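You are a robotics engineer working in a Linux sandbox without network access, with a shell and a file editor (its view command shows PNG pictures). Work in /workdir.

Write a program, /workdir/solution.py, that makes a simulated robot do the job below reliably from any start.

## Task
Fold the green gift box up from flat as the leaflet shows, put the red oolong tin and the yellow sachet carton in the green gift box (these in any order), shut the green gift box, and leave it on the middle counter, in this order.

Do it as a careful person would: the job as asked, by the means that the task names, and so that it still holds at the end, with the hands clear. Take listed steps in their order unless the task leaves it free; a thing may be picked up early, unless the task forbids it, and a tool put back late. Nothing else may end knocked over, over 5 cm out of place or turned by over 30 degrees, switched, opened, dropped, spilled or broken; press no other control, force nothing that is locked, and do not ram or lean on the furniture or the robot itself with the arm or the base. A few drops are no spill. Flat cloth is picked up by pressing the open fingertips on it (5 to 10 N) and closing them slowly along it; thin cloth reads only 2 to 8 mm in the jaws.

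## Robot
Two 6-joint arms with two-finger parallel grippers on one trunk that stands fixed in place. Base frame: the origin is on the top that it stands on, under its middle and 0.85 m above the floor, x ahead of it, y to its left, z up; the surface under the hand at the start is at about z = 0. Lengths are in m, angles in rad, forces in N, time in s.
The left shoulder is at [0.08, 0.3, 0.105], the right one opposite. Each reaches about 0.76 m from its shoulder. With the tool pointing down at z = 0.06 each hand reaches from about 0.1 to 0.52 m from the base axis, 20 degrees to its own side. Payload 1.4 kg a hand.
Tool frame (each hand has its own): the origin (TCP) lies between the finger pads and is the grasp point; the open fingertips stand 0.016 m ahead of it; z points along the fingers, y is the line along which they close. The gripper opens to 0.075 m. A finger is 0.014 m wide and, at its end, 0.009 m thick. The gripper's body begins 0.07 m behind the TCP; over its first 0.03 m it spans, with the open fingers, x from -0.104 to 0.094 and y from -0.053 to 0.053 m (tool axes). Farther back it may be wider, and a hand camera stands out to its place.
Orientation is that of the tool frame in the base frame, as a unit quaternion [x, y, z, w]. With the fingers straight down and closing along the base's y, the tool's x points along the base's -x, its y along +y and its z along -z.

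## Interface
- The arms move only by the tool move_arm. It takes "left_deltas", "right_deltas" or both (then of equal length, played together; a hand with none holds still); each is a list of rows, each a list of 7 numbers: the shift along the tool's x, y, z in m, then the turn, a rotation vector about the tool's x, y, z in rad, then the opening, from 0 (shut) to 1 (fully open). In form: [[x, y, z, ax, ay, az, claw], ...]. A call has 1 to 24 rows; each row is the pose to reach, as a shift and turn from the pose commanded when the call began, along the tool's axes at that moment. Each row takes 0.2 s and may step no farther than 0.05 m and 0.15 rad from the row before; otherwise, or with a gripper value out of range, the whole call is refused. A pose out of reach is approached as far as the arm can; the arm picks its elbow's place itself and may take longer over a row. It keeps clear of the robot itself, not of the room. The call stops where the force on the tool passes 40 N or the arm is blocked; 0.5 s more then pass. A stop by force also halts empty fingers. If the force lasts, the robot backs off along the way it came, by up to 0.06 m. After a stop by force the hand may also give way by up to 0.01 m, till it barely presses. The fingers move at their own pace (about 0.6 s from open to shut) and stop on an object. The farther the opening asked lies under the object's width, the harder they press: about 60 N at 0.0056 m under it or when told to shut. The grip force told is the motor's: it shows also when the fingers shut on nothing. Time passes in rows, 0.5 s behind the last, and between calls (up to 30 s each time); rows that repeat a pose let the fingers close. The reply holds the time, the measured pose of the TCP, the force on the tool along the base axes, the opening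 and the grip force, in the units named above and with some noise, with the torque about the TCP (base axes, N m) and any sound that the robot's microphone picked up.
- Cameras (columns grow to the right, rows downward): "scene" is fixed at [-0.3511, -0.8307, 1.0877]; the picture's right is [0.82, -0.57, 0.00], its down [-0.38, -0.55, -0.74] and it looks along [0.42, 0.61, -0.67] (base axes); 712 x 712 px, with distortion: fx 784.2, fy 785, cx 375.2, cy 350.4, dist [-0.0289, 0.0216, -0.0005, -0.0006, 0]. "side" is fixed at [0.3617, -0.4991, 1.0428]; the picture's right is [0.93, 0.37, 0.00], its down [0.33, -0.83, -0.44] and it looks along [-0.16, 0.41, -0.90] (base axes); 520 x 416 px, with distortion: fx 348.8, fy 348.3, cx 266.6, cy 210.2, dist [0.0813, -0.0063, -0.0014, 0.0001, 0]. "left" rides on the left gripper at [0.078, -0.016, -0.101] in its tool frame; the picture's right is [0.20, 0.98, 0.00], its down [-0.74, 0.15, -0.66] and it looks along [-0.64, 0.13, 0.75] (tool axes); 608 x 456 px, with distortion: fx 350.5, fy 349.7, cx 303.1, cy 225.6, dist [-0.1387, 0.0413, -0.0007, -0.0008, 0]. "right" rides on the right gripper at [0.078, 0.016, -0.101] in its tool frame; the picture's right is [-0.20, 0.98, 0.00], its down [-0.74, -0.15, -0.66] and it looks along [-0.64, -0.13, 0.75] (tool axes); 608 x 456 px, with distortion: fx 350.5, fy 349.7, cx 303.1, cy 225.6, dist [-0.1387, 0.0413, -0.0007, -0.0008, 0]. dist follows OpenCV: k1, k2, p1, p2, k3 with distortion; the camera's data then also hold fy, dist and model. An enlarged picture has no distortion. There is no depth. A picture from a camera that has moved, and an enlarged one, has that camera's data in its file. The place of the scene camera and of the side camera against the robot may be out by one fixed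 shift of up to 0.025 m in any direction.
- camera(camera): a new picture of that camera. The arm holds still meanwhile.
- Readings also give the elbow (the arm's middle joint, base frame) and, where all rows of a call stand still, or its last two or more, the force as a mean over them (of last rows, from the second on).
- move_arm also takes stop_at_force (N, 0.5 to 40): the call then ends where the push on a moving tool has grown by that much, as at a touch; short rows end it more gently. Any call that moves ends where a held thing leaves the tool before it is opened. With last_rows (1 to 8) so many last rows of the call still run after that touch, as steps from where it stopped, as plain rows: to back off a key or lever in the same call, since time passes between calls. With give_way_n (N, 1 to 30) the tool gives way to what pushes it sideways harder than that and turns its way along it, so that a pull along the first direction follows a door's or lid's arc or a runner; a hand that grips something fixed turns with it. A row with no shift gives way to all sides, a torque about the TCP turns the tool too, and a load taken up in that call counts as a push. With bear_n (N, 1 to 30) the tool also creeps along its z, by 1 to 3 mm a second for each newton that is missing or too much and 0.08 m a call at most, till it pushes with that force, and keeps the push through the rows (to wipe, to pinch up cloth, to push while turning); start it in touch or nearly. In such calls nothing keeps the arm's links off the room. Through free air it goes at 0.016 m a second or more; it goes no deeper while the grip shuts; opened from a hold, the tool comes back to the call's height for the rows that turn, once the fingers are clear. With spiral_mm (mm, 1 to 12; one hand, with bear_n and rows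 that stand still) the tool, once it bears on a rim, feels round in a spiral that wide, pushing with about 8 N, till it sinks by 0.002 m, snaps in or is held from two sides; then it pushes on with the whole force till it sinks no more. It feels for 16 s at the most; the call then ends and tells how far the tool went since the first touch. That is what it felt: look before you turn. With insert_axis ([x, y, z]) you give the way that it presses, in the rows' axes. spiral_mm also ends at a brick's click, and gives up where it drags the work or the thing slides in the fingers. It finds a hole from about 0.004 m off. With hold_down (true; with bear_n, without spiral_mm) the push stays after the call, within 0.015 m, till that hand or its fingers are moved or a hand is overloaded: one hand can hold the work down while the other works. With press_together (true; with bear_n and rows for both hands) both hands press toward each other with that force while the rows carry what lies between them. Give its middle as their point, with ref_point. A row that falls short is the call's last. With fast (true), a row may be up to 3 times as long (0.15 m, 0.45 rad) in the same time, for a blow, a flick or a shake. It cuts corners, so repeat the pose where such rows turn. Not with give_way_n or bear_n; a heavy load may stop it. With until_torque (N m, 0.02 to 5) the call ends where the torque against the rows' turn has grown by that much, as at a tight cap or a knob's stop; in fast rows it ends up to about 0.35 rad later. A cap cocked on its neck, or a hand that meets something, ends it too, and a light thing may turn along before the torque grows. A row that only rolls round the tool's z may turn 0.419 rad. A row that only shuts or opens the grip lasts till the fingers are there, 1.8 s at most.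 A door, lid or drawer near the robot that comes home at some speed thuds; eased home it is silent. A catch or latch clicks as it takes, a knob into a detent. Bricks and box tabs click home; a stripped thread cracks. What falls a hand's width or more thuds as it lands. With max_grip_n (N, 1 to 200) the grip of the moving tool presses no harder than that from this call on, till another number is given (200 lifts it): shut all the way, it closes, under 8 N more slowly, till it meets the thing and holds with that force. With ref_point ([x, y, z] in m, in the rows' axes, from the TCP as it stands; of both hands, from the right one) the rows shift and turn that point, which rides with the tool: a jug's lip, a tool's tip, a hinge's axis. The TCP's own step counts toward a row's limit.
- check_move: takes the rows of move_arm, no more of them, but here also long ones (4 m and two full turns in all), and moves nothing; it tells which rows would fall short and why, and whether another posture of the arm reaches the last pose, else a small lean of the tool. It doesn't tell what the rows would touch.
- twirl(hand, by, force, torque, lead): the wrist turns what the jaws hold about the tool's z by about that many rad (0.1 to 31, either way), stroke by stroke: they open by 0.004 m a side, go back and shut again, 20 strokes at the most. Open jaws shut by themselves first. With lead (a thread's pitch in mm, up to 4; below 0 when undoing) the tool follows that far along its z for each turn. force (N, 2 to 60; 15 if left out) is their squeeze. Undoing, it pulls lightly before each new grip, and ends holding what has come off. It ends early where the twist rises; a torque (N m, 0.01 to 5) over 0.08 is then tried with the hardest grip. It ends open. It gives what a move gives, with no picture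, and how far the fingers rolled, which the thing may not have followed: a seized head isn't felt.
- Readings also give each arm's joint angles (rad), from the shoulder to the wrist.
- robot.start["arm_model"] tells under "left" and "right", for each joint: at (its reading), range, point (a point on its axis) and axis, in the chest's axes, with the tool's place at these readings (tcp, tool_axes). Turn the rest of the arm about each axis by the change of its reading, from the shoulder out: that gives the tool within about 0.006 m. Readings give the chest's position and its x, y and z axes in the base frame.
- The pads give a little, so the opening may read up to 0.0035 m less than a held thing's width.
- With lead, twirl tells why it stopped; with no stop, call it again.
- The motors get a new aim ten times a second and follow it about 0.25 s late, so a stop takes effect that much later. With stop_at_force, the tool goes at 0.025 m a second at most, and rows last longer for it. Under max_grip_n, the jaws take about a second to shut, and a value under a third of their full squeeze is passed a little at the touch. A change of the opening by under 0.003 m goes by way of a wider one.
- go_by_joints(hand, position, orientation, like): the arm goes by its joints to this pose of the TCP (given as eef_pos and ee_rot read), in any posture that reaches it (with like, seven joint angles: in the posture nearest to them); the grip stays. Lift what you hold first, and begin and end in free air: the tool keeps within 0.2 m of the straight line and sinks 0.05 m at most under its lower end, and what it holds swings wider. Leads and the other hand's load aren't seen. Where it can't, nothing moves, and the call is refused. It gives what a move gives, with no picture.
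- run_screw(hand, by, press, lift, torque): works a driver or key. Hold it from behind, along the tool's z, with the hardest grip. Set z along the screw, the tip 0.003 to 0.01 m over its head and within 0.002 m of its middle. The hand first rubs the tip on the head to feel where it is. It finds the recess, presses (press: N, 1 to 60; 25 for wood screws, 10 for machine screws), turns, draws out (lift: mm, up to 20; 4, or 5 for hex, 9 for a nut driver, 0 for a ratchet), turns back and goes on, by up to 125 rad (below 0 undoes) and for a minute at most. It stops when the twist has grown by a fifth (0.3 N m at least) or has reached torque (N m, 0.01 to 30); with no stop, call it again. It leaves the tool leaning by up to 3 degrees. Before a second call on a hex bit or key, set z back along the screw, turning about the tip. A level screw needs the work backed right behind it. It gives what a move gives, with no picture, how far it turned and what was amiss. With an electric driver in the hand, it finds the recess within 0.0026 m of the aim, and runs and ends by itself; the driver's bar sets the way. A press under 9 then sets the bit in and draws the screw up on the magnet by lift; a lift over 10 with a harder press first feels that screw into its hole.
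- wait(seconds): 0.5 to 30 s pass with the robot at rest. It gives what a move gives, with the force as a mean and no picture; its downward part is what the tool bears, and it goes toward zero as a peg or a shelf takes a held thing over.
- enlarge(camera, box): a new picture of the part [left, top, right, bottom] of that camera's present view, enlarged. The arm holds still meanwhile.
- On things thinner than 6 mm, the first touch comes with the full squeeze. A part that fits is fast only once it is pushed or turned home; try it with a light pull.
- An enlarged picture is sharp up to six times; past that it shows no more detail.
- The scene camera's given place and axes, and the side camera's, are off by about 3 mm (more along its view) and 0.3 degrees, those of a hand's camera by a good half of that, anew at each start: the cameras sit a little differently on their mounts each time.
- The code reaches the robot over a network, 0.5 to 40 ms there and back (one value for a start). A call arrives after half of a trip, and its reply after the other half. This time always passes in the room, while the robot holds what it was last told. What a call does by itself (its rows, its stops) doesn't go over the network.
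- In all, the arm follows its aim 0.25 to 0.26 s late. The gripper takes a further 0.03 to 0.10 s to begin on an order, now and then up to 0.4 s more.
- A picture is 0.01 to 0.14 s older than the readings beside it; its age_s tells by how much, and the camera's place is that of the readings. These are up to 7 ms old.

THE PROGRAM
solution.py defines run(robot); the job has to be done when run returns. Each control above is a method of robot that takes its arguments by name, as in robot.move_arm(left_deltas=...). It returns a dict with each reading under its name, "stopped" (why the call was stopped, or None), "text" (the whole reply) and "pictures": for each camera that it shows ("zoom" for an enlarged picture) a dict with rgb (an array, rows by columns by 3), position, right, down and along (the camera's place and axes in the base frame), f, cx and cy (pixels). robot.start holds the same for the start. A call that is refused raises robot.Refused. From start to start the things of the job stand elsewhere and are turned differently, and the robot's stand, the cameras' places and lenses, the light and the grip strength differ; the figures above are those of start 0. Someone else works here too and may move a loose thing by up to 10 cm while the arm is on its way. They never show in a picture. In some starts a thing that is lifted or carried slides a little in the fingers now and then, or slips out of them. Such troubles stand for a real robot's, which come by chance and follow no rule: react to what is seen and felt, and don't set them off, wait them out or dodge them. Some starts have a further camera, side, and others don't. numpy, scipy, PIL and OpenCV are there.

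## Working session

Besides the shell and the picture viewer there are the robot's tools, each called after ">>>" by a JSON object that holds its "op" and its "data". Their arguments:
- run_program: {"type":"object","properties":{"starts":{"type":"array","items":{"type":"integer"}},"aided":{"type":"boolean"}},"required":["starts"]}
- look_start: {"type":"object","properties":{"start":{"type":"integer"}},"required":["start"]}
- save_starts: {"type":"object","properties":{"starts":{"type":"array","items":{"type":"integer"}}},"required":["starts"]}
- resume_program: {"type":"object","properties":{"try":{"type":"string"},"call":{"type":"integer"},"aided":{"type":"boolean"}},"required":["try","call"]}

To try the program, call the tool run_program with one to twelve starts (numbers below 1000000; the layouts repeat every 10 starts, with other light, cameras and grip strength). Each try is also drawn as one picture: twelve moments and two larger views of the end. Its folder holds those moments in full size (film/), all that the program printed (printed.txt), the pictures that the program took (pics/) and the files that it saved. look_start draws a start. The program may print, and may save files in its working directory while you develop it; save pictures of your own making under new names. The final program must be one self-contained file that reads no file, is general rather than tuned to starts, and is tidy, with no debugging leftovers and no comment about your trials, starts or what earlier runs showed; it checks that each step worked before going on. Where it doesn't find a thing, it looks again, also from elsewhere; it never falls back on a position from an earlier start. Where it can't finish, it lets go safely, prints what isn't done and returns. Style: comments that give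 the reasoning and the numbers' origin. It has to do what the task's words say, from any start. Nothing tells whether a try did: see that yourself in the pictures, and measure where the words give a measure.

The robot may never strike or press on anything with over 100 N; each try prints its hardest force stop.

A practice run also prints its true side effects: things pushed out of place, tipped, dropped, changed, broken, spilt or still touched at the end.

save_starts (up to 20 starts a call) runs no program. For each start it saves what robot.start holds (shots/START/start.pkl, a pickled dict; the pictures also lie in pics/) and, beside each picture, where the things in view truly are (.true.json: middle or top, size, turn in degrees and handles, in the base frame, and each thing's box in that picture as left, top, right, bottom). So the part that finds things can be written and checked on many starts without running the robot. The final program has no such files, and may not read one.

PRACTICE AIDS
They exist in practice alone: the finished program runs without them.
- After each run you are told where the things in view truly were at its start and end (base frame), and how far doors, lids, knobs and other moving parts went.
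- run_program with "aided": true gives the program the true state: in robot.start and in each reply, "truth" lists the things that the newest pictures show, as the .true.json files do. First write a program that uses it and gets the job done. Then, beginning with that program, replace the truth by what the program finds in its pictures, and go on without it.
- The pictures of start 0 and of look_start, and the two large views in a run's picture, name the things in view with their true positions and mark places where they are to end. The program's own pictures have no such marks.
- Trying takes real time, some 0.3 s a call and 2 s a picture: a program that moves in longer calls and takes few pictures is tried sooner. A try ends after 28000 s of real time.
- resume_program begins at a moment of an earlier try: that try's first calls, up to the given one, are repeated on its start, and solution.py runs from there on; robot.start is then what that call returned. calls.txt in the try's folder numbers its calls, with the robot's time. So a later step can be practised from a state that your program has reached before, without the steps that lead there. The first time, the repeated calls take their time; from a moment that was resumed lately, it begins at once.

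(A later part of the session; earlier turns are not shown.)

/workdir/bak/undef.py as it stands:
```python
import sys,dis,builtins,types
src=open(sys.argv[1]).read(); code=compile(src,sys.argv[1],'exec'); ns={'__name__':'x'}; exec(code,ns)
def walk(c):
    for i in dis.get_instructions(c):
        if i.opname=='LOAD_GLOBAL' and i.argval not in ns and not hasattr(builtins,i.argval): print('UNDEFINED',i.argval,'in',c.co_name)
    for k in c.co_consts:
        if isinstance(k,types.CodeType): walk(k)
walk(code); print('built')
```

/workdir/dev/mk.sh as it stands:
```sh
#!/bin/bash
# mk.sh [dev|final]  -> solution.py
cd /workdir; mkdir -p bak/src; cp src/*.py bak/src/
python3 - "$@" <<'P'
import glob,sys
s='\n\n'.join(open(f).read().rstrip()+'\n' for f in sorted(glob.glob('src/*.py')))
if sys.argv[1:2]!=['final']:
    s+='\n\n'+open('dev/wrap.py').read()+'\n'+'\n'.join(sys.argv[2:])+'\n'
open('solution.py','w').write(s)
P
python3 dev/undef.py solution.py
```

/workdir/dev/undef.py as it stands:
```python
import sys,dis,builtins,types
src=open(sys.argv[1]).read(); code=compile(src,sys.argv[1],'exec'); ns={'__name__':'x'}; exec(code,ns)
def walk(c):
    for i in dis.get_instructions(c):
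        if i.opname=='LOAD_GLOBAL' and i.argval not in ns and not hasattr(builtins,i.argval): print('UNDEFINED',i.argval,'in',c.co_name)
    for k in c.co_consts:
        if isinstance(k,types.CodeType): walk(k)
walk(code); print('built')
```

```bash
cd /workdir; dev/mk.sh dev "MAX_TROUBLES=3; MAX_TIME=1700"; python3 -c "import solution"; cat dev/wrap.py; free -m; nproc
```

```text
built
# ======================================================================= DEV WRAPPER (not in the final program)
import glob as _glob, json as _json, pickle as _pickle, time as _time, traceback as _tb, os as _os, sys as _sys
np.set_printoptions(precision=1, suppress=True, linewidth=220)
TRUE = {'front wall': 'front', 'back wall': 'back', 'lid': 'lid', 'tuck flap': 'tuck'}
for _s, _k in (('left', 'L'), ('right', 'R')):
    TRUE.update({_s + ' ' + a: b + _k for a, b in (('front ear', 'front ear'), ('back ear', 'back ear'), ('lid wing', 'wing'), ('outer wall', 'outer'), ('wall top', 'top'), ('inner wall', 'inner'))})
CHEAT = False; STOP_AT = None; MAX_TROUBLES = 4; MAX_TIME = 1900; PROBE = False
class Halt(Exception): pass
def short(n): return n.replace('front ear', 'fe').replace('back ear', 'be').replace('outer', 'o').replace('inner', 'i').replace('wing', 'w').replace('top', 't').replace('front', 'F').replace('back', 'B')
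class Spy:
    def __init__(s, robot):
        s.r = robot; s.start = robot.start; s.Refused = robot.Refused; s.n = 0; s.truth = {}; s.fresh = {}; s.t = robot.start.get('time_s', 0)
        s.f = open('log.txt', 'w'); s.take(robot.start)
    def log(s, *a): print('%4d %6.1f' % (s.n, s.t), *a, file=s.f, flush=True)
    def take(s, r):
        for t in r.get('truth') or []: s.truth[t['name']] = t; s.fresh[t['name']] = s.n
        s.t = r.get('time_s', s.t)
    def __getattr__(s, tool):
        def f(**k):
            who = '<'.join(x.name for x in _tb.extract_stack(limit=12)[::-1] if x.name not in ('f', 'call', 'send', 'move_together', 'move', 'follow', '<listcomp>', 'work', 'run', 'step', '<module>', 'wrapped', '_run_code', '_run_module_as_main', 'main'))[:60]
            s.n += 1
            try: r = getattr(s.r, tool)(**k)
            except s.Refused as e: s.log(tool, who, 'REFUSED', e); raise
            s.take(r)
            if tool in ('camera', 'enlarge'):
                for p in r['pictures'].values(): p['call'] = s.n
                return r
            hs = [h for h in HANDS if h + '_deltas' in k] or ([k['hand']] if 'hand' in k else [])
            extra = [l for l in r['text'].split('\n') if not re.match(r'(left_|right_|time_s|chest|done|truth)', l) and l.strip() and 'joints allow' not in l and 'head pan' not in l]
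            if 'would meet' in r['text']:
                P = [balls(h, inverse(h, pose(np.array(r[h + '_eef_pos']) * 1e3, Rotation.from_quat(r[h + '_ee_rot']).as_matrix()))[0], r[h + '_gripper_width'] * 1e3)[0] for h in HANDS]
                D = norm(P[0][:, None] - P[1][None], axis=2) - RADII[:, None] - RADII; a, b = np.unravel_index(D.argmin(), D.shape)
                s.log('MEET', a - IN_HAND, b - IN_HAND, '%.0f' % D.min(), r['left_joint angles'], r['right_joint angles'])
            s.log(tool[:4], who, *['%s%d F%s w%.1f g%.0f' % (h[0], len(k.get(h + '_deltas', ())), np.round(r[h + '_wrist_force']).astype(int), r[h + '_gripper_width'] * 1e3, r[h + '_finger_force']) for h in hs], ' | '.join(extra)[:230], s.delta())
            return r
        return f
    def delta(s):
        b, a = s.state()
        if b is None: return ''
        b0, a0 = s.__dict__.setdefault('seen', (b.copy(), dict(a))); out = []
        if norm(b[:2] - b0[:2]) > 3 or abs(b[2] - b0[2]) > 2 or abs(b[3] - b0[3]) > 1.5: out.append('box%d,%d,%d' % tuple(b[:3]) + ('^%d' % b[3] if b[3] else '')); b0[:] = b
        for n in a:
            if abs(a[n] - a0.get(n, 0)) > 2.5: out.append('%s%.0f' % (short(n), a[n])); a0[n] = a[n]
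        return '{' + ' '.join(out) + '}' if out else ''
    def state(s):
        b = s.truth.get('green gift box')
        return (None if b is None else np.array([b['centre'][0] * 1e3, b['centre'][1] * 1e3, wrap(b['yaw'] + 90), b['tilt']])), {v: s.truth['green gift box ' + k]['now'] for k, v in TRUE.items() if 'green gift box ' + k in s.truth}
_view_init = View.__init__
def _init(self, picture, source, tint, robot_balls, mount=None):
    _view_init(self, picture, source, tint, robot_balls, mount)
    self.raw = dict(picture={k: v for k, v in picture.items() if k != 'rgb'}, jpg=cv2.imencode('.png', picture['rgb'][..., ::-1], [cv2.IMWRITE_PNG_COMPRESSION, 1])[1], source=source, tint=tint, robot_balls=robot_balls, mount=mount)
View.__init__ = _init
SPY = None
def _record(name):
    inner = getattr(World, name)
    def wrapped(self, views, *a, **k):
        before = _pickle.dumps(self.__dict__); c0 = _time.process_time()
        out = inner(self, views, *a, **k); cpu = _time.process_time() - c0
        vs = views if isinstance(views, list) else [views]; tb, ta = SPY.state()
        with open('lk_%d_%s.pkl' % (SPY.n, name[-4:]), 'ab') as f: _pickle.dump(dict(n=SPY.n, name=name, before=before, after=self.__dict__, views=[v.raw for v in vs], a=a, k=k, truth=dict(SPY.truth), fresh=dict(SPY.fresh), out=out), f)
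        if name in ('update', 'find_blank', 'calibrate'):
            e = self.angles; txt = '%s[%s] fit %.2f n%d box %s' % (name[:6].upper(), ''.join(v.source[:2] for v in vs), self.agreement, 0, self.state[[0, 1, 5]])
            if tb is not None: txt += ' err %s' % (self.state[[0, 1, 5]] - tb[:3]) + (' TILT%d' % tb[3] if tb[3] else '')
            txt += ' ' + ' '.join('%s %.0f%s' % (short(n), e[n], '' if abs(e[n] - ta.get(n, e[n])) < 3 else '(%.0f%s)' % (ta[n], '!' * int(abs(e[n] - ta[n]) > 8))) for n in CREASES if abs(e[n]) > 3 or abs(ta.get(n, 0)) > 3)
            SPY.log(txt, 'cpu%.1f' % cpu)
            if CHEAT and name == 'update' and tb is not None:
                self.expect(flat(*tb[:3]), ta); self.covariance[:22], self.covariance[:, :22] = 0, 0; self.covariance[:22, :22] = np.eye(22); self.agreement = 1
        elif name == 'find_item':
            t = SPY.truth.get({'tin': 'red oolong tin', 'carton': 'yellow sachet carton'}[a[0]])
            SPY.log('ITEM', a[0], ''.join(v.source[:2] for v in vs), None if out is None else (out[:3, 3], round(bearing(out[:3, 0]) % 180)), t and ('true', np.array(t['centre']) * 1e3, t['yaw'] % 180, t['tilt']))
        else: SPY.log('LEAFLET', self.leaflet, [(t['centre'][0] * 1e3 - 96.5, t['centre'][1] * 1e3) for n, t in SPY.truth.items() if 'leaflet' in n])
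        return out
    setattr(World, name, wrapped)
for _n in ('update', 'find_blank', 'calibrate', 'find_item', 'find_leaflet'): _record(_n)
class DevJob(Job):
    troubles = 0; hist = ()
    def checkpoint(s):
        s.wait(.5); r = s.reply
        d = {k: v for k, v in s.__dict__.items() if k not in ('robot', 'reply', 'wide', 'world', 'arms')}
        _pickle.dump(dict(job=d, world=s.world.__dict__, arms={h: a.__dict__ for h, a in s.arms.items()}, wide={k: v.raw for k, v in s.wide.items()}, n=SPY.n, truth=SPY.truth), open('ck_%d.pkl' % SPY.n, 'wb'))
        with open('ck.txt', 'a') as f: print(SPY.n, r['time_s'], *r['left_eef_pos'], *r['right_eef_pos'], file=f)
    def next_step(s):
        step = Job.next_step(s)
        label = step and ' '.join([step[0].__name__, *map(str, step[1:])])
        s.checkpoint()
        SPY.log('======', label, 'cpu %.0f' % _time.process_time()); s.hist += ('%s@%d' % (label and short(label).replace(' ', ''), SPY.n),)
        if SPY.t > MAX_TIME or STOP_AT and label and re.match(STOP_AT, label): raise Halt(label)
        return step
    def recover(s):
        SPY.log('TROUBLE', _sys.exc_info()[1], '>'.join('%s:%d' % (x.name, x.lineno) for x in _tb.extract_tb(_sys.exc_info()[2])[1:]))
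        s.troubles += 1; s.hist += ('!',)
        if s.troubles > MAX_TROUBLES: raise Halt('too many troubles')
        Job.recover(s)
def unraw(raw):
    return View({**raw['picture'], 'rgb': np.ascontiguousarray(cv2.imdecode(raw['jpg'], 1)[..., ::-1])}, raw['source'], raw['tint'], raw['robot_balls'], raw['mount'])
def restore(spy):
    r = spy.start; key = np.r_[r['time_s'] / 300, r['left_eef_pos'], r['right_eef_pos']]; best = []
    for f in _glob.glob('/workdir/runs/*/ck.txt'):
        for row in np.loadtxt(f, ndmin=2): best.append((round(norm(np.r_[row[1] / 300, row[2:]] - key), 4), f, int(row[0])))
    miss, f, n = min(best); print('resumed', f[14:-7], n, 'miss', miss)
    c = _pickle.load(open(f[:-4] + '_%d.pkl' % n, 'rb')); j = DevJob.__new__(DevJob); j.__dict__.update(c['job']); j.robot, j.reply = spy, r
    j.world = World(); j.world.__dict__.update(c['world']); j.arms = {h: Arm(None, None) for h in HANDS}
    for h in HANDS: j.arms[h].__dict__.update(c['arms'][h])
    j.wide = {k: unraw(v) for k, v in c['wide'].items()}; spy.n = c['n']; spy.truth = {**c['truth'], **spy.truth}; j.troubles = 0; j.hist = ()
    for k, v in Bench_defaults().items(): j.__dict__.setdefault(k, v)
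    return j
def Bench_defaults(): return {'clicks': 0, 'wary': 0}
def first(job): pass
def run(robot):
    global SPY
    SPY = Spy(robot); job = None
    try:
        if robot.start['time_s'] > 0: job = restore(SPY); first(job)
        else: job = DevJob(SPY); job.get_bearings()
        job.work()
    except Trouble as e:
        print('Giving up:', e); SPY.log('GIVEUP', e, '>'.join('%s:%d' % (x.name, x.lineno) for x in _tb.extract_tb(e.__traceback__))); job.let_go()
    except Halt as e: print('halt', e)
    except Exception as e: print('CRASH', repr(e), [(f.name, f.lineno) for f in _tb.extract_tb(e.__traceback__)][-5:]); SPY.log(_tb.format_exc())
    SPY.log('END', job and job.missing()); print(len(job.hist), 'steps; last', *job.hist[-3:], 'missing', len(job.missing()), 'cpu %.0f' % _time.process_time(), 'MB', __import__('resource').getrusage(0).ru_maxrss // 1024)
               total        used        free      shared  buff/cache   available
Mem:            3987         427        3028          13         765        3560
Swap:              0           0           0
2
```

```bash
cd /workdir; cat src/f_job.py
```

```text
# ---------------------------------------------------------------------------------- the steps
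# Folded card springs back: a crease held at some angle for five seconds comes to rest at about
# 0.66 x (angle - 12). So each is folded well past the angle that it is to keep. Of several creases
# in a row, the first to break takes all the folding; so the holder is set right beside the one meant.

SETTLE = 5


def rest_angle(folded):
    return .66 * (folded - 12)


class Job(Bench):
    """The steps of the leaflet, and the choice of the next one."""

    # Making room.

    def tuck_is_free(self):
        """Whether a finger fits between the blank's far end and the leaflet, where both hands reach."""
        ends = apply(self.box(), [[TUCK_END, 45, 0], [TUCK_END, -45, 0]])
        return (ends[:, 0].max() < self.before_leaflet(28, 400) and abs(ends[:, 1].mean() - 100) < 35
                and abs(wrap(self.world.state[5])) < 20)

    def plan_pull(self):
        """The corner between lid and wing (a point of the blank), the straight stroke of a fingertip in it that
        best frees the tuck, and where the blank then lies."""
        strokes, start, plans = grid(range(-100, 21, 6), range(-240, 241, 8), [0]), self.world.state[[0, 1, 5]], []
        ends = np.array([[TUCK_END, 45, 0], [TUCK_END, -45, 0]])
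        limit = max(apply(self.box(), ends)[:, 0].max(), self.before_leaflet(20, 420)) + 2
        for side in LETTER:
            # Sliding friction acts at u = 55 with a radius of gyration of 135 mm (from the blank's outline).
            corner = np.array([213, 81.5 * side, 0])
            lever, places, lack = np.cross(Z, corner - 55 * X), np.tile(start, (len(strokes), 1)), 0
            for _ in range(12):
                frames = flats(places)
                step = swing(np.swapaxes(frames, 1, 2), strokes / 12)
                turning = step @ lever / (135 ** 2 + lever @ lever)
                push = step - np.outer(turning, lever)
                places = places + np.c_[swing(frames, push - np.outer(turning, 55 * Y))[:, :2], np.degrees(turning)]
                tips = carry(flats(places)[:, None], ends)
                # The corner takes pushes from straight back to straight across; the leaflet must not be touched.
                lack += np.maximum(push[:, 0], 0) + np.maximum(side * push[:, 1], 0) + np.maximum(tips[..., 0].max(1) - limit, 0)
            miss = (2 * np.maximum(tips[..., 0].max(1) - self.before_leaflet(42, 380), 0)
                    + np.maximum(abs(tips[..., 1].mean(1) - 98) - 12, 0) + 3 * np.maximum(abs(wrap(places[:, 2])) - 14, 0))
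            miss += .8 * abs(wrap(places[:, 2]))
            costs = 20 * lack + miss + .1 * length(strokes) + 99 * (length(strokes) < 10)
            plans.append((costs.min(), side, corner, strokes[np.argmin(costs)], places[np.argmin(costs)]))
        return min(plans)[2:]

    def pull_back(self):
        """A fingertip on the counter, hooked into a corner of the blank, slides and turns it. The hand leans the
        way that it goes: a tip pushed ahead of the hand would jam on the counter."""
        self.release()
        corner, stroke, _ = self.plan_pull()
        beside, B = corner + [6, 6 * np.sign(corner[1]), 0], self.box()
        parked = {hand: self.parking(hand) for hand in HANDS}
        options = [(hand, aimed(bearing(-stroke) + off, tilt, camera))
                   for hand in HANDS for off, tilt, camera in grid((0, -40, 40), (12, 22), range(0, 360, 30))]

        def ease(option):
            poses = [standing(apply(B, beside) + shift, option[1]) for shift in (NIL, stroke)]
            if option[1][:, 0] @ unit(stroke) < -.45 or min(self.posture(option[0], T)[1] for T in poses) < .05:
                return -99    # the finger's slanting edge would ride up on the card
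            return min(self.ease(option[0], T, 0, parked[OTHER[option[0]]]) for T in poses)

        hand, R = max(options, key=ease)
        self.park(OTHER[hand])
        self.approach(hand, standing(beside, B[:3, :3].T @ R), 18 * Z, 0)
        B, (again, new_stroke, place) = self.box(), self.plan_pull()
        stroke = new_stroke if again[1] == corner[1] else stroke
        level = up(self.feel({hand: standing(apply(B, beside), R)})[hand])
        first, last = (level @ standing(apply(B, corner) + shift, R) for shift in (NIL, stroke))
        self.move(hand, way(level @ standing(apply(B, beside), R), force=-2 * Z), way(first, force=unit(stroke) - 2 * Z), last, rest=2)
        off = pose(flat(*place)[:3, :3] @ (beside - corner)) @ last
        self.move(hand, way(up(2) @ off, force=NIL), up(40) @ off, step=10)
        self.world.expect(flat(*place))
        self.look([hand])

    # Raising a flat panel. No finger fits under it, so the back of the shut jaws presses on its
    # end and takes it up by friction. From the counter that holds to 45 degrees, which leaves the
    # panel ajar; a second pass then sets the fingers lower than the edge and can go all the way.

    def lift_edge(self, hand, crease, along, orientation, angle, holder, force):
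        point, axis, out = HINGE[crease]
        panel, reach = {'tuck': ('tuck', TUCK_END - LID_END), 'front': ('front', HEIGHT)}.get(
            crease, ('inner' + crease[-1], INNER_END - OUTER_END))
        start = max(self.world.angles[crease], 0)

        def edge(bent):
            return apply(fold({crease: bent})[panel], point + along * axis + reach * out - CARD / 2 * Z)

        below = np.clip(edge(start)[2] - 2, 0, 13) if start > 6 else 0
        start, level = (start if below else 0), 0

        def touch(bent, off=0, above=0):
            R = orientation(bent)
            lower = below * (Z if bent < 90 else fold({crease: bent})[panel][:3, :3] @ out)
            return at(edge(bent) - lower + off * out + (level + above) * Z, R, [0, -8 * np.sign(R[:, 1] @ out), 16])

        def push(bent):
            return -out * np.interp(bent, [45, 90, 150], [force, 3, 1.5]) + Z * np.interp(bent, [90, 150], [0, -3])

        holder(self.box() @ touch(start, 8, 30))
        self.approach(hand, touch(start, 8), (18 + below) * Z, 0)
        if below < 4:
            level = self.feel({hand: self.box() @ touch(start, 6, .4)})[hand] + .4
        self.follow(hand, way(touch(start, 6), force=NIL), touch(start), way(force=push(0)), step=3)
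        self.follow(hand, touch(start, 0, 2), step=1)
        rising = np.linspace(start + 2, angle, 12)[1:]
        self.follow(hand, *[way(touch(bent), force=push(bent)) for bent in rising], step=4 if angle < 60 else 6)
        self.wait(SETTLE if angle > 100 else 3)
        rest = .9 * rest_angle(angle)
        self.follow(hand, way(touch(angle - 10), force=push(angle) / 3),
                    *[way(touch(bent, 2), force=NIL) for bent in np.linspace(angle - 15, rest, 5)],
                    touch(rest, 10), touch(rest, 10, 30))
        return max(start - 5, -3), rest_angle(angle) - 2, rest_angle(angle) + 14

    def held_by(self, hand, point, R, force):
        """A holder for lift_edge. The other hand goes near its work first, while it still has a way there."""
        def holder(waiting):
            if not self.holds(hand, point):
                self.release()
                self.travel(OTHER[hand], waiting, 0)
                self.pin(hand, point, R, force)
        return holder

    def lift_tuck(self):
        """The tuck becomes the handle for all that hangs on the back wall."""
        ajar = self.world.angles['tuck'] > 12
        outcome = self.lift_edge('left', 'tuck', 0, lambda bent: aimed(180, -3, 90), 90 if ajar else 46,
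                                 self.held_by('right', (160, -35), aimed(20, 35, 290), 25), 5.5 if ajar else 7)
        self.inspect('left', {'tuck': outcome})

    def pinch_tuck(self):
        """Gives the grip's pose in the tuck's frame. A tuck that leans out is set upright by the shutting jaws."""
        self.release()
        self.park('right')
        angles = self.world.angles
        upright = max(angles['tuck'], 90 - angles['back'] - angles['lid'])
        grip = inv(fold({'tuck': 90})['tuck']) @ at(HINGE['tuck'][0] + [0, 3, 14], aimed(0, 0, 90))
        T = fold({**angles, 'tuck': upright})['tuck'] @ grip
        wide = pose([28 * np.sin(np.radians(upright - angles['tuck'])) + 2, 0, 0]) @ T
        self.approach('left', wide, 45 * Z, 68)
        self.follow('left', wide, step=12)
        self.shut_on_card('left', T, 'tuck', step=3)
        self.world.expect(angles={'tuck': upright})
        return T

    def front_place(self):
        """Turned like this, the blank's front lies clear of the post and the raised lid clear of the leaflet."""
        return flat(self.before_leaflet(175, 213), 40, -28)

    def slide(self, hand, T, to):
        self.follow(hand, T, box=to, step=12, twist=2.3, rest=1)
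        self.world.expect(to)

    def raise_lid(self):
        """Bends the back crease by the tuck, which makes the blank short enough to be slid out from under the post."""
        T = self.pinch_tuck()
        start = self.world.angles['back']
        self.slide('left', T, flat(self.before_leaflet(270, 125), 90, 0))
        self.holder = None    # the left hand keeps its pinch while the right one pins a side flap
        self.pin('right', (25, -170), aimed(90, 20, 180), 25)
        back, tuck = HINGE['back'][0], HINGE['tuck'][0]
        grip = about(back, start * Y) @ inv(self.box()) @ self.arms['left'].meant

        def raised(angle, pull):
            # The tuck is let out and the hand leant over, or the wrist would run out of travel;
            # a pull of 2 mm keeps lid and back wall in line.
            return (about(back, -angle * Y) @ pose([pull * min(1, angle / 20), 0, 0])
                    @ about(tuck, np.interp(angle, [0, 30, 100], [0, 20, 65]) * Y)
                    @ about(tuck + 15 * Z, -np.interp(angle, [30, 70], [0, 15]) * X) @ grip)

        self.follow('left', *[raised(angle, 2) for angle in np.linspace(start, 85, 13)[1:]], step=10)
        self.wait(SETTLE)
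        self.follow('left', *[raised(angle, 0) for angle in np.linspace(85, 48, 5)[1:]], step=10)
        self.world.expect(angles={'back': 45, 'tuck': 58})
        self.release()
        self.holder = 'left', 'tuck'
        self.park('right')
        self.slide('left', raised(48, 0), self.front_place())
        self.release()
        self.inspect('left', {'back': (-3, 38, 60), 'tuck': (20, 48, 80), 'lid': (-12, 0, 45)})

    def slide_by_tuck(self):
        self.slide('left', self.pinch_tuck(), self.front_place())
        self.release()
        self.inspect('left', {'tuck': (20, 50, 80)})

    # Leaflet, picture 2: front and back walls.

    def lift_front(self):
        def orientation(bent):    # leaning aside keeps the wrist off the raised lid
            return turn(X, -np.interp(bent, [45, 90, 120], [0, 25, 30])) @ aimed(0, np.interp(bent, [45, 90, 144], [-3, 0, 15]), 90)

        ajar = self.world.angles['front'] > 12
        outcome = self.lift_edge('left', 'front', 38, orientation, 144 if ajar else 46,
                                 self.held_by('right', (6, -38), aimed(120, 37, 245), 28), 6 if ajar else 8)
        if ajar:
            self.release()
        self.inspect('left', {'front': outcome, 'front earL': (-20, -5, 10)} if ajar else {'front': outcome})

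    def fold_back(self):
        """Pinched by its ear, the back wall can be folded against the counter. Past 137 degrees the ears
        bear on the floor, and a fingertip of the other hand presses it on to about 149."""
        self.release()
        self.park('left')
        start, to = self.world.angles['back'], flat(self.before_leaflet(135, 255), 56, 0)
        # The fingers lie along the ear: steeper, they would touch the wing; flatter, the camera meets the arm's foot.
        grip = at([HALF_DEPTH + 35, -99, CARD / 2], np.c_[heading(227), Z, heading(137)])
        self.pinch('right', fold({'back': start})['back'] @ grip, 'back ear', 48, 30)
        B = self.box()
        self.move('right', *[way(mix(B, to, min((angle - start) / 45, 1)) @ fold({'back': angle})['back'] @ grip, force=-3 * Z)
                             for angle in np.linspace(start, 137, 9)[1:]], step=10, rest=1)
        self.world.expect(to, {'back': 133, 'lid': 0})
        self.look(ranges={'back': (100, 145), 'lid': (-25, 15)})
        angles = self.world.angles

        def press(angle):
            return against({**angles, 'back': angle}, 'back', (HALF_DEPTH + 50, 45), aimed(270, 15, 200))

        self.approach('left', press(angles['back'] - 4), [8, 0, 20], 0)
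        self.follow('left', press(angles['back'] - 4), way(press(angles['back']), force=-3 * Z), step=4)
        self.release()
        self.follow('left', *[way(press(angle), force=-6 * Z) for angle in (145, 151, 156)], step=3)
        self.wait(SETTLE + 1)
        self.follow('left', way(press(140), force=NIL), press(125), pose([5, 5, 0]) @ press(110),
                    pose([15, 30, 0]) @ press(100), pose([20, 90, 15]) @ press(100), step=10)
        self.world.expect(angles={'back earL': -12, 'back earR': -12, 'lid': 0, 'back': 85})
        self.park('right')
        self.inspect('left', {'back': (40, 85, 110), 'front': (50, 82, 100), 'lid': (-20, 0, 25), 'tuck': (20, 48, 70)})

    # Pictures 3 to 5, one side after the other: the hand of that side works and the other one holds.

    def side_place(self, side):
        return flat(self.before_leaflet(135, 242), -35 * side, 0)

    def break_top(self, side):
        """The crease over the outer wall must be broken first. Else the inner wall alone folds, and lands on the ears."""
        hand, other, k = HAND_AT[side], HAND_AT[-side], LETTER[side]
        point = (-10, 101 * side)
        if not self.holds(other, point) and np.any(np.greater(gap(self.box(), self.side_place(side)), (18, 8))):
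            self.release()
            self.park(hand)
            self.hold_front(other, self.side_place(side), 2)
        outcome = self.lift_edge(hand, 'top' + k, -20 * side, lambda bent: aimed(270, -3, 180, side), 50,
                                 self.held_by(other, point, aimed(45, 36, 195, side), 22), 6)
        self.inspect(hand, {'top' + k: outcome, 'inner' + k: (-5, 1, 30), 'outer' + k: (-3, 0, 30)})

    def fold_ear(self, side, wall):
        """Pushes low on the ear: higher up, the push would tip its wall over instead."""
        hand, ear = HAND_AT[side], f'{wall} ear{LETTER[side]}'
        self.hold_front(HAND_AT[-side], self.side_place(side))
        # fold, and the hand's azimuth, tilt and camera that keep it clear of the lid and the other hand
        table = {'back': [(0, 308, 45, 220), (45, 308, 45, 218), (90, 305, 45, 218), (120, 300, 46, 222), (150, 300, 46, 225)],
                 'front': [(0, 325, 35, 205), (45, 320, 35, 220), (90, 310, 35, 225), (120, 300, 35, 232), (150, 290, 35, 235)]}[wall]
        start, point = self.world.angles[ear], ((HALF_DEPTH + 11) * (1 if wall == 'back' else -1), side * (EAR_FOOT + 40))

        def push(angle, force=0):
< truncated lines 260-370 >
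..., way(T, 24, NIL), step=35, rest=2)
        self.follow(hand, way(up(10) @ T, 56), up(70) @ T, step=14)
        self.inspect(hand, {chain[0]: (25, 89, 96), chain[2]: (0, 96, 105), chain[1]: (15, 83, 95)})
        outer, top, inner = (self.world.angles[name] for name in chain)
        if outer > 82 and outer + top + inner > 250:
            self.world.locked.update({chain[0]: 90, chain[1]: 83, chain[2]: 96, 'front ear' + k: 89, 'back ear' + k: 89})
            for _ in range(2):
                if self.clicks == clicks:
                    self.seat_tab(side)

    def seat_tab(self, side):
        """A tab that has not clicked stands on the rim of its slot: press on the wall's top, and rock it."""
        hand = HAND_AT[side]
        T = standing([-4, 79 * side, HEIGHT + CARD], turn(X, -25 * side) @ aimed(0, 30, 180))
        self.approach(hand, T, 14 * Z, 0)
        self.follow(hand, T, way(force=-20 * Z), *[way(force=push * Y - 20 * Z) for push in (3, -3, 3, -3, 0)], step=4, rest=1)
        self.follow(hand, way(T, force=NIL), up(30) @ T)
        self.look([hand])

    # The items.

    def in_the_way(self, name):
        """Whether it lies where the blank is slid about: within 285 mm of the middle between the arms."""
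        T = self.world.items.get(name)
        return T is None or np.min(abs(apply(T, grid((-.5, .5), (-.5, .5), [0]) * ITEMS[name])[:, 1])) < 285

    def pick(self, name):
        """Grips an item across its width. Gives the hand, its tilt, and how far off the middle it grips (towards its camera)."""
        self.release()
        T = self.locate(name)
        hand = 'left' if T[1, 3] > 0 else 'right'
        self.park(OTHER[hand])

        def grips(T):
            return [(at([*T[:2, 3], 7] + off * heading(camera), aimed(camera + 180, tilt, camera)), tilt, off)
                    for tilt, camera, off in grid((12, 0, 24), bearing(T[:3, 0]) + np.array([0, 180]), (0, -18, 18))]

        def ease(option):
            return self.ease(hand, option[0], OPEN) - abs(option[1] - 12) / 4 - abs(option[2]) / 3

        for _ in range(4):
            self.travel(hand, up(55) @ max(grips(T), key=ease)[0], OPEN)
            before, T = T, self.locate(name, hand)
            G, tilt, off = max(grips(T), key=lambda option: ease(option) - gap(option[0], self.tool(hand))[1])
            if norm((T - before)[:2, 3]) < 15 and gap(G, self.tool(hand))[1] < 20:
                break
        else:
            raise Trouble(f'the {name} does not keep still')
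        self.move(hand, up(35) @ G, step=10, rest=1)
        self.move(hand, G, stop_at_force=22)
        self.move(hand, way(G, 0), rest=5, max_grip_n=20)
        self.check_grip(hand, name)
        self.note_item(name, None)
        self.arms[hand].load = name
        self.move(hand, up(45) @ G, step=10)
        self.check_grip(hand, name)
        return hand, tilt, off

    def check_grip(self, hand, name):
        if abs(self.width(hand) - ITEMS[name][1]) > 6:
            raise Trouble(f'the {name} is not in the jaws')

    def unhand(self, hand):
        self.arms[hand].load = None
        self.move(hand, way(opening=min(self.width(hand) + 8, OPEN)), rest=4, max_grip_n=200)

    def put_down(self, hand, tilt=12):
        """Lays what the hand holds on the counter, outside the arm's foot and clear of the blank."""
        name, side = self.arms[hand].load, SIGN[hand]
        G = max((at([x, y * side, 7.5], aimed(yaw, tilt, 180 + yaw, side)) for y, x, yaw in grid((400, 440), (260, 300), (30, 0, 60))),
                key=lambda G: self.ease(hand, G, OPEN))
        self.travel(hand, up(35) @ G)
        self.move(hand, G, step=6, rest=1)
        self.unhand(hand)
        self.move(hand, way(up(60) @ G, OPEN), step=12)
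        self.note_item(name, pose([*G[:2, 3], ITEMS[name][2] / 2], turn(Z, bearing(G[:3, 0]))))
        self.locate(name, hand)

    def set_aside(self, name):
        if name not in self.world.items:
            self.locate(name)
        if self.in_the_way(name):
            hand, tilt, _ = self.pick(name)
            self.put_down(hand, tilt)
            self.park(hand)

    def find_inside(self, name, hand):
        """The item's pose in the box's frame, or None if it isn't seen there."""
        height = CARD + sum(ITEMS[other][2] for other in self.packed)
        spots = apply(self.box(), grid((-20, 0, 20), (-40, -20, 0, 20, 40), [height + 17]))
        self.face(hand, spots.mean(0), spots, lambda rays: rays.any(1).sum())
        views = self.look([hand])
        T = self.world.find_item(views + [self.view(source, spots, 90) for source in self.fixed], name, spots.mean(0), height)
        return None if T is None else inv(self.box()) @ T

    def pack(self, name):
        """The open jaws would not fit in the box, so the item is let go 25 mm over its place, under the
        overhang of the tuck. It comes in from the front, with the hand leant back."""
        self.release()
        self.park(*HANDS)
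        self.look()
        hand, tilt, off = self.pick(name)
        side = SIGN[hand]
        G = at([7, (off - 4) * side, 35], turn(Y, -14) @ aimed(270, tilt, 90, side))
        over, outside = pose([-22, 0, 55]) @ G, pose([-82, 0, 65]) @ G
        self.approach(hand, outside, NIL, None)
        self.check_grip(hand, name)
        self.follow(hand, over, G, rest=1)
        self.unhand(hand)
        self.follow(hand, over, outside, step=12)
        if self.find_inside(name, hand) is not None:
            self.packed.append(name)
        self.park(hand)

    # Pictures 6 and 7: the wings, and the lid with its tuck.

    def fold_wing(self, side):
        """From the side, the front finger sweeps the wing round while the other one passes behind the lid;
        then the jaws squeeze it flat on the lid."""
        hand, wing = HAND_AT[side], 'wing' + LETTER[side]
        if not self.holds(HAND_AT[-side], 'front wall'):
            self.release()
            self.park(hand)
        self.hold_front(HAND_AT[-side], flat(self.before_leaflet(135, 235), -20 * side, 0), 8)
        now, R = self.world.angles, aimed(270, 68, 90, side)

        def sweep(angle, back, lid, reach, force):
            angles, point = {**now, wing: angle, 'back': back, 'lid': lid}, (148, side * (WING_FOOT + reach))
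            opening = np.clip(72 - apply(fold(angles)[wing], [*point, 0])[0], 0, 62) if angle > 30 else 0
            T = against(angles, wing, point, R, opening, [0, -np.sign(R[0, 1]) * (opening / 2 + 4), 16])
            return way(T, opening, force * inward(angles, wing))

        def squeeze(ahead, opening):
            return way(at(apply(fold({'back': 87})['lid'], [150, 46 * side, CARD]) - ahead * X, R), opening, NIL)

        # The lid yields to the push until the wing's crease breaks, and to the other side afterwards.
        keys = [(12, 90, 6, 32, 3), (28, 90, 10, 34, 4.5), (50, 90, 8, 36, 3.5), (70, 90, 4, 34, 2.5),
                (90, 89, 0, 32, 2), (112, 87, -3, 31, 2), (132, 86, -5, 30, 3)]
        first = sweep(now[wing], now['back'], now['lid'], 30, 0)
        behind = pose(-6 * inward(now, wing)) @ first[0]
        self.approach(hand, behind, [5, 45 * side, 15], first[1])
        self.follow(hand, behind, step=6)
        self.follow(hand, first, *[sweep(*key) for key in keys if key[0] > now[wing] + 8], step=7)
        for opening in (22, 9):
            self.follow(hand, squeeze(opening / 2 - 3, opening), step=5, rest=3)
        self.wait(SETTLE)
        T = squeeze(24, 68)
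        self.follow(hand, T, step=35, rest=2)
        self.follow(hand, T[0] @ up(-70))
        self.inspect(hand, {wing: (-10, 92, 130), 'lid': (-15, 0, 30), 'tuck': (20, 48, 80)})

    def shut_lid(self):
        """The jaws straddle the ridge between lid and tuck. Pressing down, the front finger folds the tuck under;
        then the hand swings the lid down with the tuck held in, and at last one finger presses it home."""
        to = flat(self.before_leaflet(125, 245), -28, -20)    # turned so that the right wrist has its travel
        if np.any(np.greater(gap(self.box(), to), (15, 6))) and self.world.angles['lid'] < 20:
            if not self.holds('left', 'front wall'):
                self.release()
                self.park('right')
            self.hold_front('left', to, 2)
        self.release()
        self.park('left')
        self.look()
        now = self.world.angles

        def astride(lid, tuck, reach, lean, clear, ahead, down):
            poses = fold({'back': 90, 'lid': lid, 'tuck': tuck})
            point, R = apply(poses['tuck'], [LID_END + reach, 0, 0]), turn(Y, lean - lid) @ aimed(270, 24, 90, -1)
            across = R[:, 1] * np.sign(R[0, 1])
            opening = np.clip(apply(inv(poses['lid']), point)[2] / -(across @ poses['lid'][:3, 2]) + clear, 0, OPEN)
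            return way(at(point + across * opening / 2, R), opening, [-ahead, 0, -down])

        def press(lid, force):
            R = turn(Y, -28) @ aimed(270, 20, 90, -1)
            point = apply(fold({'back': 90, 'lid': lid})['lid'], [187, 0, 0])
            return way(at(point, R, [0, 35 * np.sign(R[0, 1]), 16]), 70, -force * Z)

        # On the way down the rear finger keeps 14 mm behind the lid, or it would land on the ridge and tip the box.
        lid = now['lid'] + now['back'] - 90
        folding = [(lid, tuck, 38, 8 + (tuck - 45) / 19 + .38 * lid, 14, 0, 2) for tuck in (85, 105, 122) if tuck > now['tuck'] + 5]
        # The tuck's end clears the front wall, at a lid angle of 57, only if it is folded past 107. By then a push
        # would slide the box, so the jaws pinch the ridge by 6 mm instead.
        swinging = [(5, 118, 38, 14, 0, 1, 3), (18, 116, 38, 18, -1, 2.5, 4), (33, 115, 38, 22, -3, 1.5, 4),
                    (46, 115, 38, 26, -6, .5, 3), (57, 115, 38, 30, -6, 0, 3)]
        entering = [(66, 113, 32, 32, -3, 0, 3), (75, 106, 24, 38, 0, 0, 3)]
        T, opening, _ = astride(lid, now['tuck'], 38, 8 + .38 * lid, 14, 0, 0)
        self.approach('right', up(6) @ T, 15 * Z, opening)
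        self.follow('right', up(6) @ T, *[astride(*key) for key in folding + [key for key in swinging if key[0] > lid + 3]], step=6)
        self.follow('right', *[astride(*key) for key in entering], step=6)
        self.follow('right', press(75, 2), step=4, rest=1)
        self.follow('right', press(82, 3), press(90, 3), press(90, 9), step=4, rest=1)
        self.wait(3)
        self.follow('right', press(90, 0), up(60) @ press(90, 0)[0], step=6)
        self.world.expect(angles={'wingL': 90, 'wingR': 90})
        self.inspect('right', {'lid': (-10, 90, 95), 'tuck': (30, 89, 120), 'wingL': (0, 90, 110), 'wingR': (0, 90, 110)})

    # The order of the work.

    def is_shut(self):
        return self.world.angles['back'] + self.world.angles['lid'] > 173

    def next_step(self):
        """The first thing that the box, as last seen, still needs: a method and its arguments, or None."""
        angles, locked = self.world.angles, self.world.locked
        if not locked:
            for name in ITEMS:
                if self.in_the_way(name):
                    return self.set_aside, name
            if angles['back'] < 26:
                return (self.raise_lid if angles['tuck'] > 36 else self.lift_tuck if self.tuck_is_free() else self.pull_back),
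            if angles['front'] < 66 and angles['back'] < 60:
                far = np.any(np.greater(gap(self.box(), self.front_place()), (25, 12)))
                return (self.slide_by_tuck if far else self.lift_front),
            if angles['back'] < 68:
                return self.fold_back,
        for side, k in LETTER.items():
            if 'outer' + k in locked:
                continue
            if angles['outer' + k] + angles['top' + k] + angles['inner' + k] < 11:
                return self.break_top, side
            for wall in ('back', 'front'):
                if angles[f'{wall} ear{k}'] < 68 and angles['outer' + k] < 30:
                    return self.fold_ear, side, wall
            if angles['outer' + k] < 30:
                return self.raise_side, side
            return (self.set_back_upright if angles['back'] < 84 and not locked else self.roll_side), side
        for name in ('carton', 'tin'):
            if name not in self.packed:
                return self.pack, name
        if not self.is_shut():
            for side, k in LETTER.items():
                if angles['wing' + k] < 76 and angles['lid'] < 20:
                    return self.fold_wing, side
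            return self.shut_lid,
        return None

    def let_go(self):
        """Ends every grip and push gently and takes the hands away, whatever else has gone wrong."""
        self.holder = None
        for hand, arm in self.arms.items():
            if arm.load and self.width(hand) < 30:
                arm.load = None
            with contextlib.suppress(Trouble):
                if arm.load:
                    self.put_down(hand)
                arm.meant, arm.force = self.tool(hand), NIL    # a move that was cut short is not taken up again
                self.move(hand, way(), max_grip_n=200)
                self.withdraw(hand, min(self.width(hand) + 25, OPEN) if self.width(hand) > .7 else 0, 35)
        for hand in HANDS:
            with contextlib.suppress(Trouble):
                self.park(hand)

    def recover(self):
        """After a mishap nothing is taken for granted: the box is measured again from both sides."""
        self.let_go()
        for hand in HANDS:
            points = rim(self.world.angles, self.world.box)
            self.face(hand, apply(self.box(), 45 * Z), points, lambda rays: rays.any(1).sum())
        self.look(HANDS)
        self.park(*HANDS)

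    def missing(self):
        checks = {'the box is not folded up': len(self.world.locked) == 10,
                  **{f'the {name} is not in the box': name in self.packed for name in ITEMS},
                  'the lid is not shut': self.is_shut()}
        return [lack for lack, fine in checks.items() if not fine]

    def work(self):
        """Does step after step, each a few times at most."""
        tries = collections.Counter()
        while step := self.next_step():
            method, *arguments = step
            label = ' '.join([method.__name__, *map(str, arguments)])
            tries[label] += 1
            if tries[label] > 6:
                raise Trouble(f'no way on from {label}')
            try:
                method(*arguments)
            except Trouble as trouble:
                print(f'{label}: {trouble}')
                with contextlib.suppress(Trouble):
                    self.recover()
        self.release()
        self.park(*HANDS)


def run(robot):
    job = Job(robot)
    try:
        job.get_bearings()
        job.work()
    except Trouble as trouble:
        print('Giving up:', trouble)
        job.let_go()
    print('Not done: ' + '; '.join(job.missing()) if job.missing() else 'The box is folded, packed and shut.')
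```

>>> {"op": "run_program", "data": {"starts": [110,111,112,113,114,115,116,117,118,119], "aided": true}}

```text
start 110: the program ran to its end; ended at 1037 s after 648 calls; force stops 0; side effects: none; picture: runs/086_start110/film.png
truly, at the start (base frame, m): green gift box middle [0.097, 0.134, 0.002], turned -96.0 degrees; red oolong tin middle [0.303, 0.415, 0.009], turned 27.0 degrees; green gift box inside top [0.101, 0.134, 0.003], turned -96.0 degrees; yellow sachet carton middle [0.279, -0.076, 0.009], turned -88.0 degrees; middle counter top [0.23, 0.12, 0.0], turned -90.0 degrees; gift box leaflet middle [0.501, 0.184, 0.133], turned -90.0 degrees; green gift box left lid wing middle [0.268, 0.211, 0.002], turned to 0.0 degrees (shut 90.0, open 0.0); green gift box tuck flap middle [0.335, 0.11, 0.002], turned to -0.0 degrees (shut 90.0, open 0.0); green gift box left back ear middle [0.187, 0.228, 0.002], turned to 0.0 degrees (shut 90.0, open 0.0); green gift box lid middle [0.258, 0.118, 0.002], turned to -0.0 degrees (shut 90.0, open 0.0); green gift box back wall middle [0.179, 0.126, 0.002], turned to -0.0 degrees (shut 90.0, open 0.0); green gift box left inner wall middle [0.115, 0.314, 0.002], turned to -0.0 degrees (shut 90.0, open 0.0); green gift box left wall top middle [0.112, 0.281, 0.002], turned to -0.0 degrees (shut 90.0, open 0.0); green gift box left outer wall middle [0.108, 0.247, 0.002], turned to -0.0 degrees (shut 90.0, open 0.0); green gift box right lid wing middle [0.249, 0.024, 0.002], turned to 0.0 degrees (shut 90.0, open 0.0); green gift box right back ear middle [0.167, 0.024, 0.002], turned to 0.0 degrees (shut 90.0, open 0.0)
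truly, at the end (base frame, m): green gift box middle [0.262, -0.021, 0.002], turned -108.0 degrees; red oolong tin middle [0.267, -0.026, 0.029], turned -109.0 degrees; middle counter top [0.23, 0.12, 0.0], turned -90.0 degrees; gift box leaflet middle [0.501, 0.184, 0.133], turned -90.0 degrees; green gift box right back ear middle [0.264, -0.106, 0.03], turned to 89.5 degrees (shut 90.0, open 0.0); green gift box right wall top middle [0.237, -0.097, 0.063], turned to 82.1 degrees (shut 90.0, open 0.0); green gift box right outer wall middle [0.236, -0.1, 0.032], turned to 89.6 degrees (shut 90.0, open 0.0); green gift box left wall top middle [0.287, 0.055, 0.063], turned to 82.8 degrees (shut 90.0, open 0.0); green gift box left front ear middle [0.259, 0.064, 0.031], turned to 89.4 degrees (shut 90.0, open 0.0); green gift box right inner wall middle [0.238, -0.094, 0.034], turned to 97.2 degrees (shut 90.0, open 0.0); green gift box left outer wall middle [0.288, 0.058, 0.032], turned to 89.6 degrees (shut 90.0, open 0.0); green gift box right lid wing middle [0.242, -0.087, 0.038], turned to 98.0 degrees (shut 90.0, open 0.0); green gift box left inner wall middle [0.286, 0.052, 0.034], turned to 96.5 degrees (shut 90.0, open 0.0); green gift box left back ear middle [0.314, 0.046, 0.03], turned to 89.5 degrees (shut 90.0, open 0.0); green gift box left lid wing middle [0.285, 0.044, 0.038], turned to 98.7 degrees (shut 90.0, open 0.0); green gift box right front ear middle [0.209, -0.088, 0.031], turned to 89.4 degrees (shut 90.0, open 0.0)
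truly, parts that move: green gift box left lid wing turns from 90 (shut) to 0 (open) degrees: 0 at the start, -0.6 to 168.9 on the way, 98.7 at the end; green gift box tuck flap turns from 90 (shut) to 0 (open) degrees: -0 at the start, -0 to 108.9 on the way, 88.2 at the end; green gift box left back ear turns from 90 (shut) to 0 (open) degrees: 0 at the start, -27.3 to 140.6 on the way, 89.5 at the end; green gift box lid turns from 90 (shut) to 0 (open) degrees: -0 at the start, -1.9 to 91.4 on the way, 91.4 at the end; green gift box back wall turns from 90 (shut) to 0 (open) degrees: -0 at the start, -0 to 147.8 on the way, 91.3 at the end; green gift box left inner wall turns from 90 (shut) to 0 (open) degrees: -0 at the start, -7.3 to 114.2 on the way, 96.5 at the end; green gift box left wall top turns from 90 (shut) to 0 (open) degrees: -0 at the start, -0 to 98.8 on the way, 82.8 at the end; green gift box left outer wall turns from 90 (shut) to 0 (open) degrees: -0 at the start, -0.9 to 90.4 on the way, 89.6 at the end
25 steps; last fold_w-1@581 shut_lid@610 None@646 missing 0 cpu 107 MB 233

start 111: the program ran to its end; ended at 988 s after 626 calls; force stops 0; side effects: none; picture: runs/086_start111/film.png
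truly, at the start (base frame, m): green gift box middle [0.147, 0.045, 0.002], turned -122.0 degrees; red oolong tin middle [0.187, 0.395, 0.009], turned -172.0 degrees; green gift box inside top [0.15, 0.043, 0.003], turned -122.0 degrees; yellow sachet carton middle [0.318, -0.242, 0.009], turned 147.0 degrees; middle counter top [0.23, 0.02, 0.0], turned -90.0 degrees; green gift box tuck flap middle [0.349, -0.082, 0.002], turned to -0.0 degrees (shut 90.0, open 0.0); green gift box right lid wing middle [0.234, -0.121, 0.002], turned to 0.0 degrees (shut 90.0, open 0.0); green gift box left inner wall middle [0.243, 0.198, 0.002], turned to -0.0 degrees (shut 90.0, open 0.0); green gift box lid middle [0.285, -0.042, 0.002], turned to -0.0 degrees (shut 90.0, open 0.0); green gift box left wall top middle [0.226, 0.17, 0.002], turned to -0.0 degrees (shut 90.0, open 0.0); green gift box left front ear middle [0.133, 0.175, 0.002], turned to -0.0 degrees (shut 90.0, open 0.0); green gift box left outer wall middle [0.208, 0.141, 0.002], turned to -0.0 degrees (shut 90.0, open 0.0); green gift box right back ear middle [0.161, -0.085, 0.002], turned to 0.0 degrees (shut 90.0, open 0.0); green gift box left lid wing middle [0.335, 0.038, 0.002], turned to 0.0 degrees (shut 90.0, open 0.0); green gift box back wall middle [0.217, 0.001, 0.002], turned to -0.0 degrees (shut 90.0, open 0.0); green gift box left back ear middle [0.27, 0.089, 0.002], turned to 0.0 degrees (shut 90.0, open 0.0)
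truly, at the end (base frame, m): green gift box middle [0.256, -0.02, 0.002], turned -109.0 degrees; red oolong tin middle [0.264, -0.028, 0.029], turned 72.0 degrees; yellow sachet carton middle [0.265, -0.02, 0.012], turned -109.0 degrees; green gift box right back ear middle [0.256, -0.105, 0.03], turned to 89.5 degrees (shut 90.0, open 0.0); green gift box right wall top middle [0.23, -0.096, 0.063], turned to 82.6 degrees (shut 90.0, open 0.0); green gift box left wall top middle [0.282, 0.056, 0.063], turned to 83.5 degrees (shut 90.0, open 0.0); green gift box left front ear middle [0.254, 0.065, 0.031], turned to 89.4 degrees (shut 90.0, open 0.0); green gift box right outer wall middle [0.229, -0.099, 0.032], turned to 89.6 degrees (shut 90.0, open 0.0); green gift box left outer wall middle [0.283, 0.059, 0.032], turned to 89.6 degrees (shut 90.0, open 0.0); green gift box right inner wall middle [0.231, -0.092, 0.034], turned to 96.7 degrees (shut 90.0, open 0.0); green gift box right lid wing middle [0.234, -0.086, 0.038], turned to 95.2 degrees (shut 90.0, open 0.0); gift box leaflet middle [0.502, 0.108, 0.133], turned -90.0 degrees; green gift box left inner wall middle [0.28, 0.052, 0.034], turned to 95.8 degrees (shut 90.0, open 0.0); green gift box left back ear middle [0.308, 0.047, 0.03], turned to 89.5 degrees (shut 90.0, open 0.0); green gift box left lid wing middle [0.279, 0.046, 0.038], turned to 95.5 degrees (shut 90.0, open 0.0); green gift box right front ear middle [0.202, -0.086, 0.031], turned to 89.4 degrees (shut 90.0, open 0.0)
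truly, parts that move: green gift box tuck flap turns from 90 (shut) to 0 (open) degrees: -0 at the start, -0 to 115.7 on the way, 88.2 at the end; green gift box right lid wing turns from 90 (shut) to 0 (open) degrees: 0 at the start, -0.2 to 167.5 on the way, 95.2 at the end; green gift box left inner wall turns from 90 (shut) to 0 (open) degrees: -0 at the start, -7.5 to 110.2 on the way, 95.8 at the end; green gift box lid turns from 90 (shut) to 0 (open) degrees: -0 at the start, -1.7 to 91.4 on the way, 91.4 at the end; green gift box left wall top turns from 90 (shut) to 0 (open) degrees: -0 at the start, -0 to 99.5 on the way, 83.5 at the end; green gift box left front ear turns from 90 (shut) to 0 (open) degrees: -0 at the start, -13 to 135.9 on the way, 89.4 at the end; green gift box left outer wall turns from 90 (shut) to 0 (open) degrees: -0 at the start, -0.1 to 90.4 on the way, 89.6 at the end; green gift box right back ear turns from 90 (shut) to 0 (open) degrees: 0 at the start, -27.5 to 136 on the way, 89.5 at the end
25 steps; last fold_w-1@565 shut_lid@594 None@625 missing 0 cpu 104 MB 232

start 112: the program ran to its end; ended at 1020 s after 653 calls; force stops 0; side effects: none; picture: runs/086_start112/film.png
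truly, at the start (base frame, m): green gift box middle [0.115, 0.104, 0.002], turned -89.0 degrees; red oolong tin middle [0.262, 0.338, 0.009], turned 163.0 degrees; green gift box inside top [0.119, 0.104, 0.003], turned -89.0 degrees; yellow sachet carton middle [0.218, -0.121, 0.009], turned -13.0 degrees; middle counter top [0.23, 0.02, 0.0], turned -90.0 degrees; green gift box left lid wing middle [0.276, 0.201, 0.002], turned to 0.0 degrees (shut 90.0, open 0.0); gift box leaflet middle [0.498, 0.1, 0.133], turned -90.0 degrees; green gift box tuck flap middle [0.354, 0.108, 0.002], turned to -0.0 degrees (shut 90.0, open 0.0); green gift box left back ear middle [0.194, 0.208, 0.002], turned to 0.0 degrees (shut 90.0, open 0.0); green gift box lid middle [0.278, 0.107, 0.002], turned to -0.0 degrees (shut 90.0, open 0.0); green gift box back wall middle [0.198, 0.105, 0.002], turned to -0.0 degrees (shut 90.0, open 0.0); green gift box left inner wall middle [0.112, 0.284, 0.002], turned to -0.0 degrees (shut 90.0, open 0.0); green gift box left wall top middle [0.113, 0.251, 0.002], turned to -0.0 degrees (shut 90.0, open 0.0); green gift box left outer wall middle [0.113, 0.218, 0.002], turned to -0.0 degrees (shut 90.0, open 0.0); green gift box right lid wing middle [0.28, 0.013, 0.002], turned to 0.0 degrees (shut 90.0, open 0.0); green gift box right inner wall middle [0.119, -0.077, 0.002], turned to -0.0 degrees (shut 90.0, open 0.0)
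truly, at the end (base frame, m): green gift box middle [0.247, -0.021, 0.002], turned -109.0 degrees; red oolong tin middle [0.258, -0.025, 0.029], turned 72.0 degrees; green gift box inside top [0.251, -0.023, 0.003], turned -109.0 degrees; yellow sachet carton middle [0.258, -0.016, 0.012], turned 72.0 degrees; middle counter top [0.23, 0.02, 0.0], turned -90.0 degrees; green gift box right back ear middle [0.248, -0.106, 0.03], turned to 89.5 degrees (shut 90.0, open 0.0); green gift box left wall top middle [0.273, 0.055, 0.063], turned to 86.2 degrees (shut 90.0, open 0.0); green gift box right wall top middle [0.222, -0.097, 0.062], turned to 91.5 degrees (shut 90.0, open 0.0); green gift box left front ear middle [0.245, 0.064, 0.031], turned to 89.4 degrees (shut 90.0, open 0.0); green gift box left outer wall middle [0.274, 0.058, 0.032], turned to 89.6 degrees (shut 90.0, open 0.0); green gift box right outer wall middle [0.22, -0.1, 0.032], turned to 89.5 degrees (shut 90.0, open 0.0); green gift box right inner wall middle [0.223, -0.094, 0.033], turned to 87.9 degrees (shut 90.0, open 0.0); green gift box left inner wall middle [0.271, 0.051, 0.033], turned to 93.1 degrees (shut 90.0, open 0.0); green gift box right lid wing middle [0.225, -0.09, 0.038], turned to 89.0 degrees (shut 90.0, open 0.0); green gift box left lid wing middle [0.271, 0.045, 0.038], turned to 93.3 degrees (shut 90.0, open 0.0); green gift box left back ear middle [0.299, 0.046, 0.03], turned to 89.5 degrees (shut 90.0, open 0.0)
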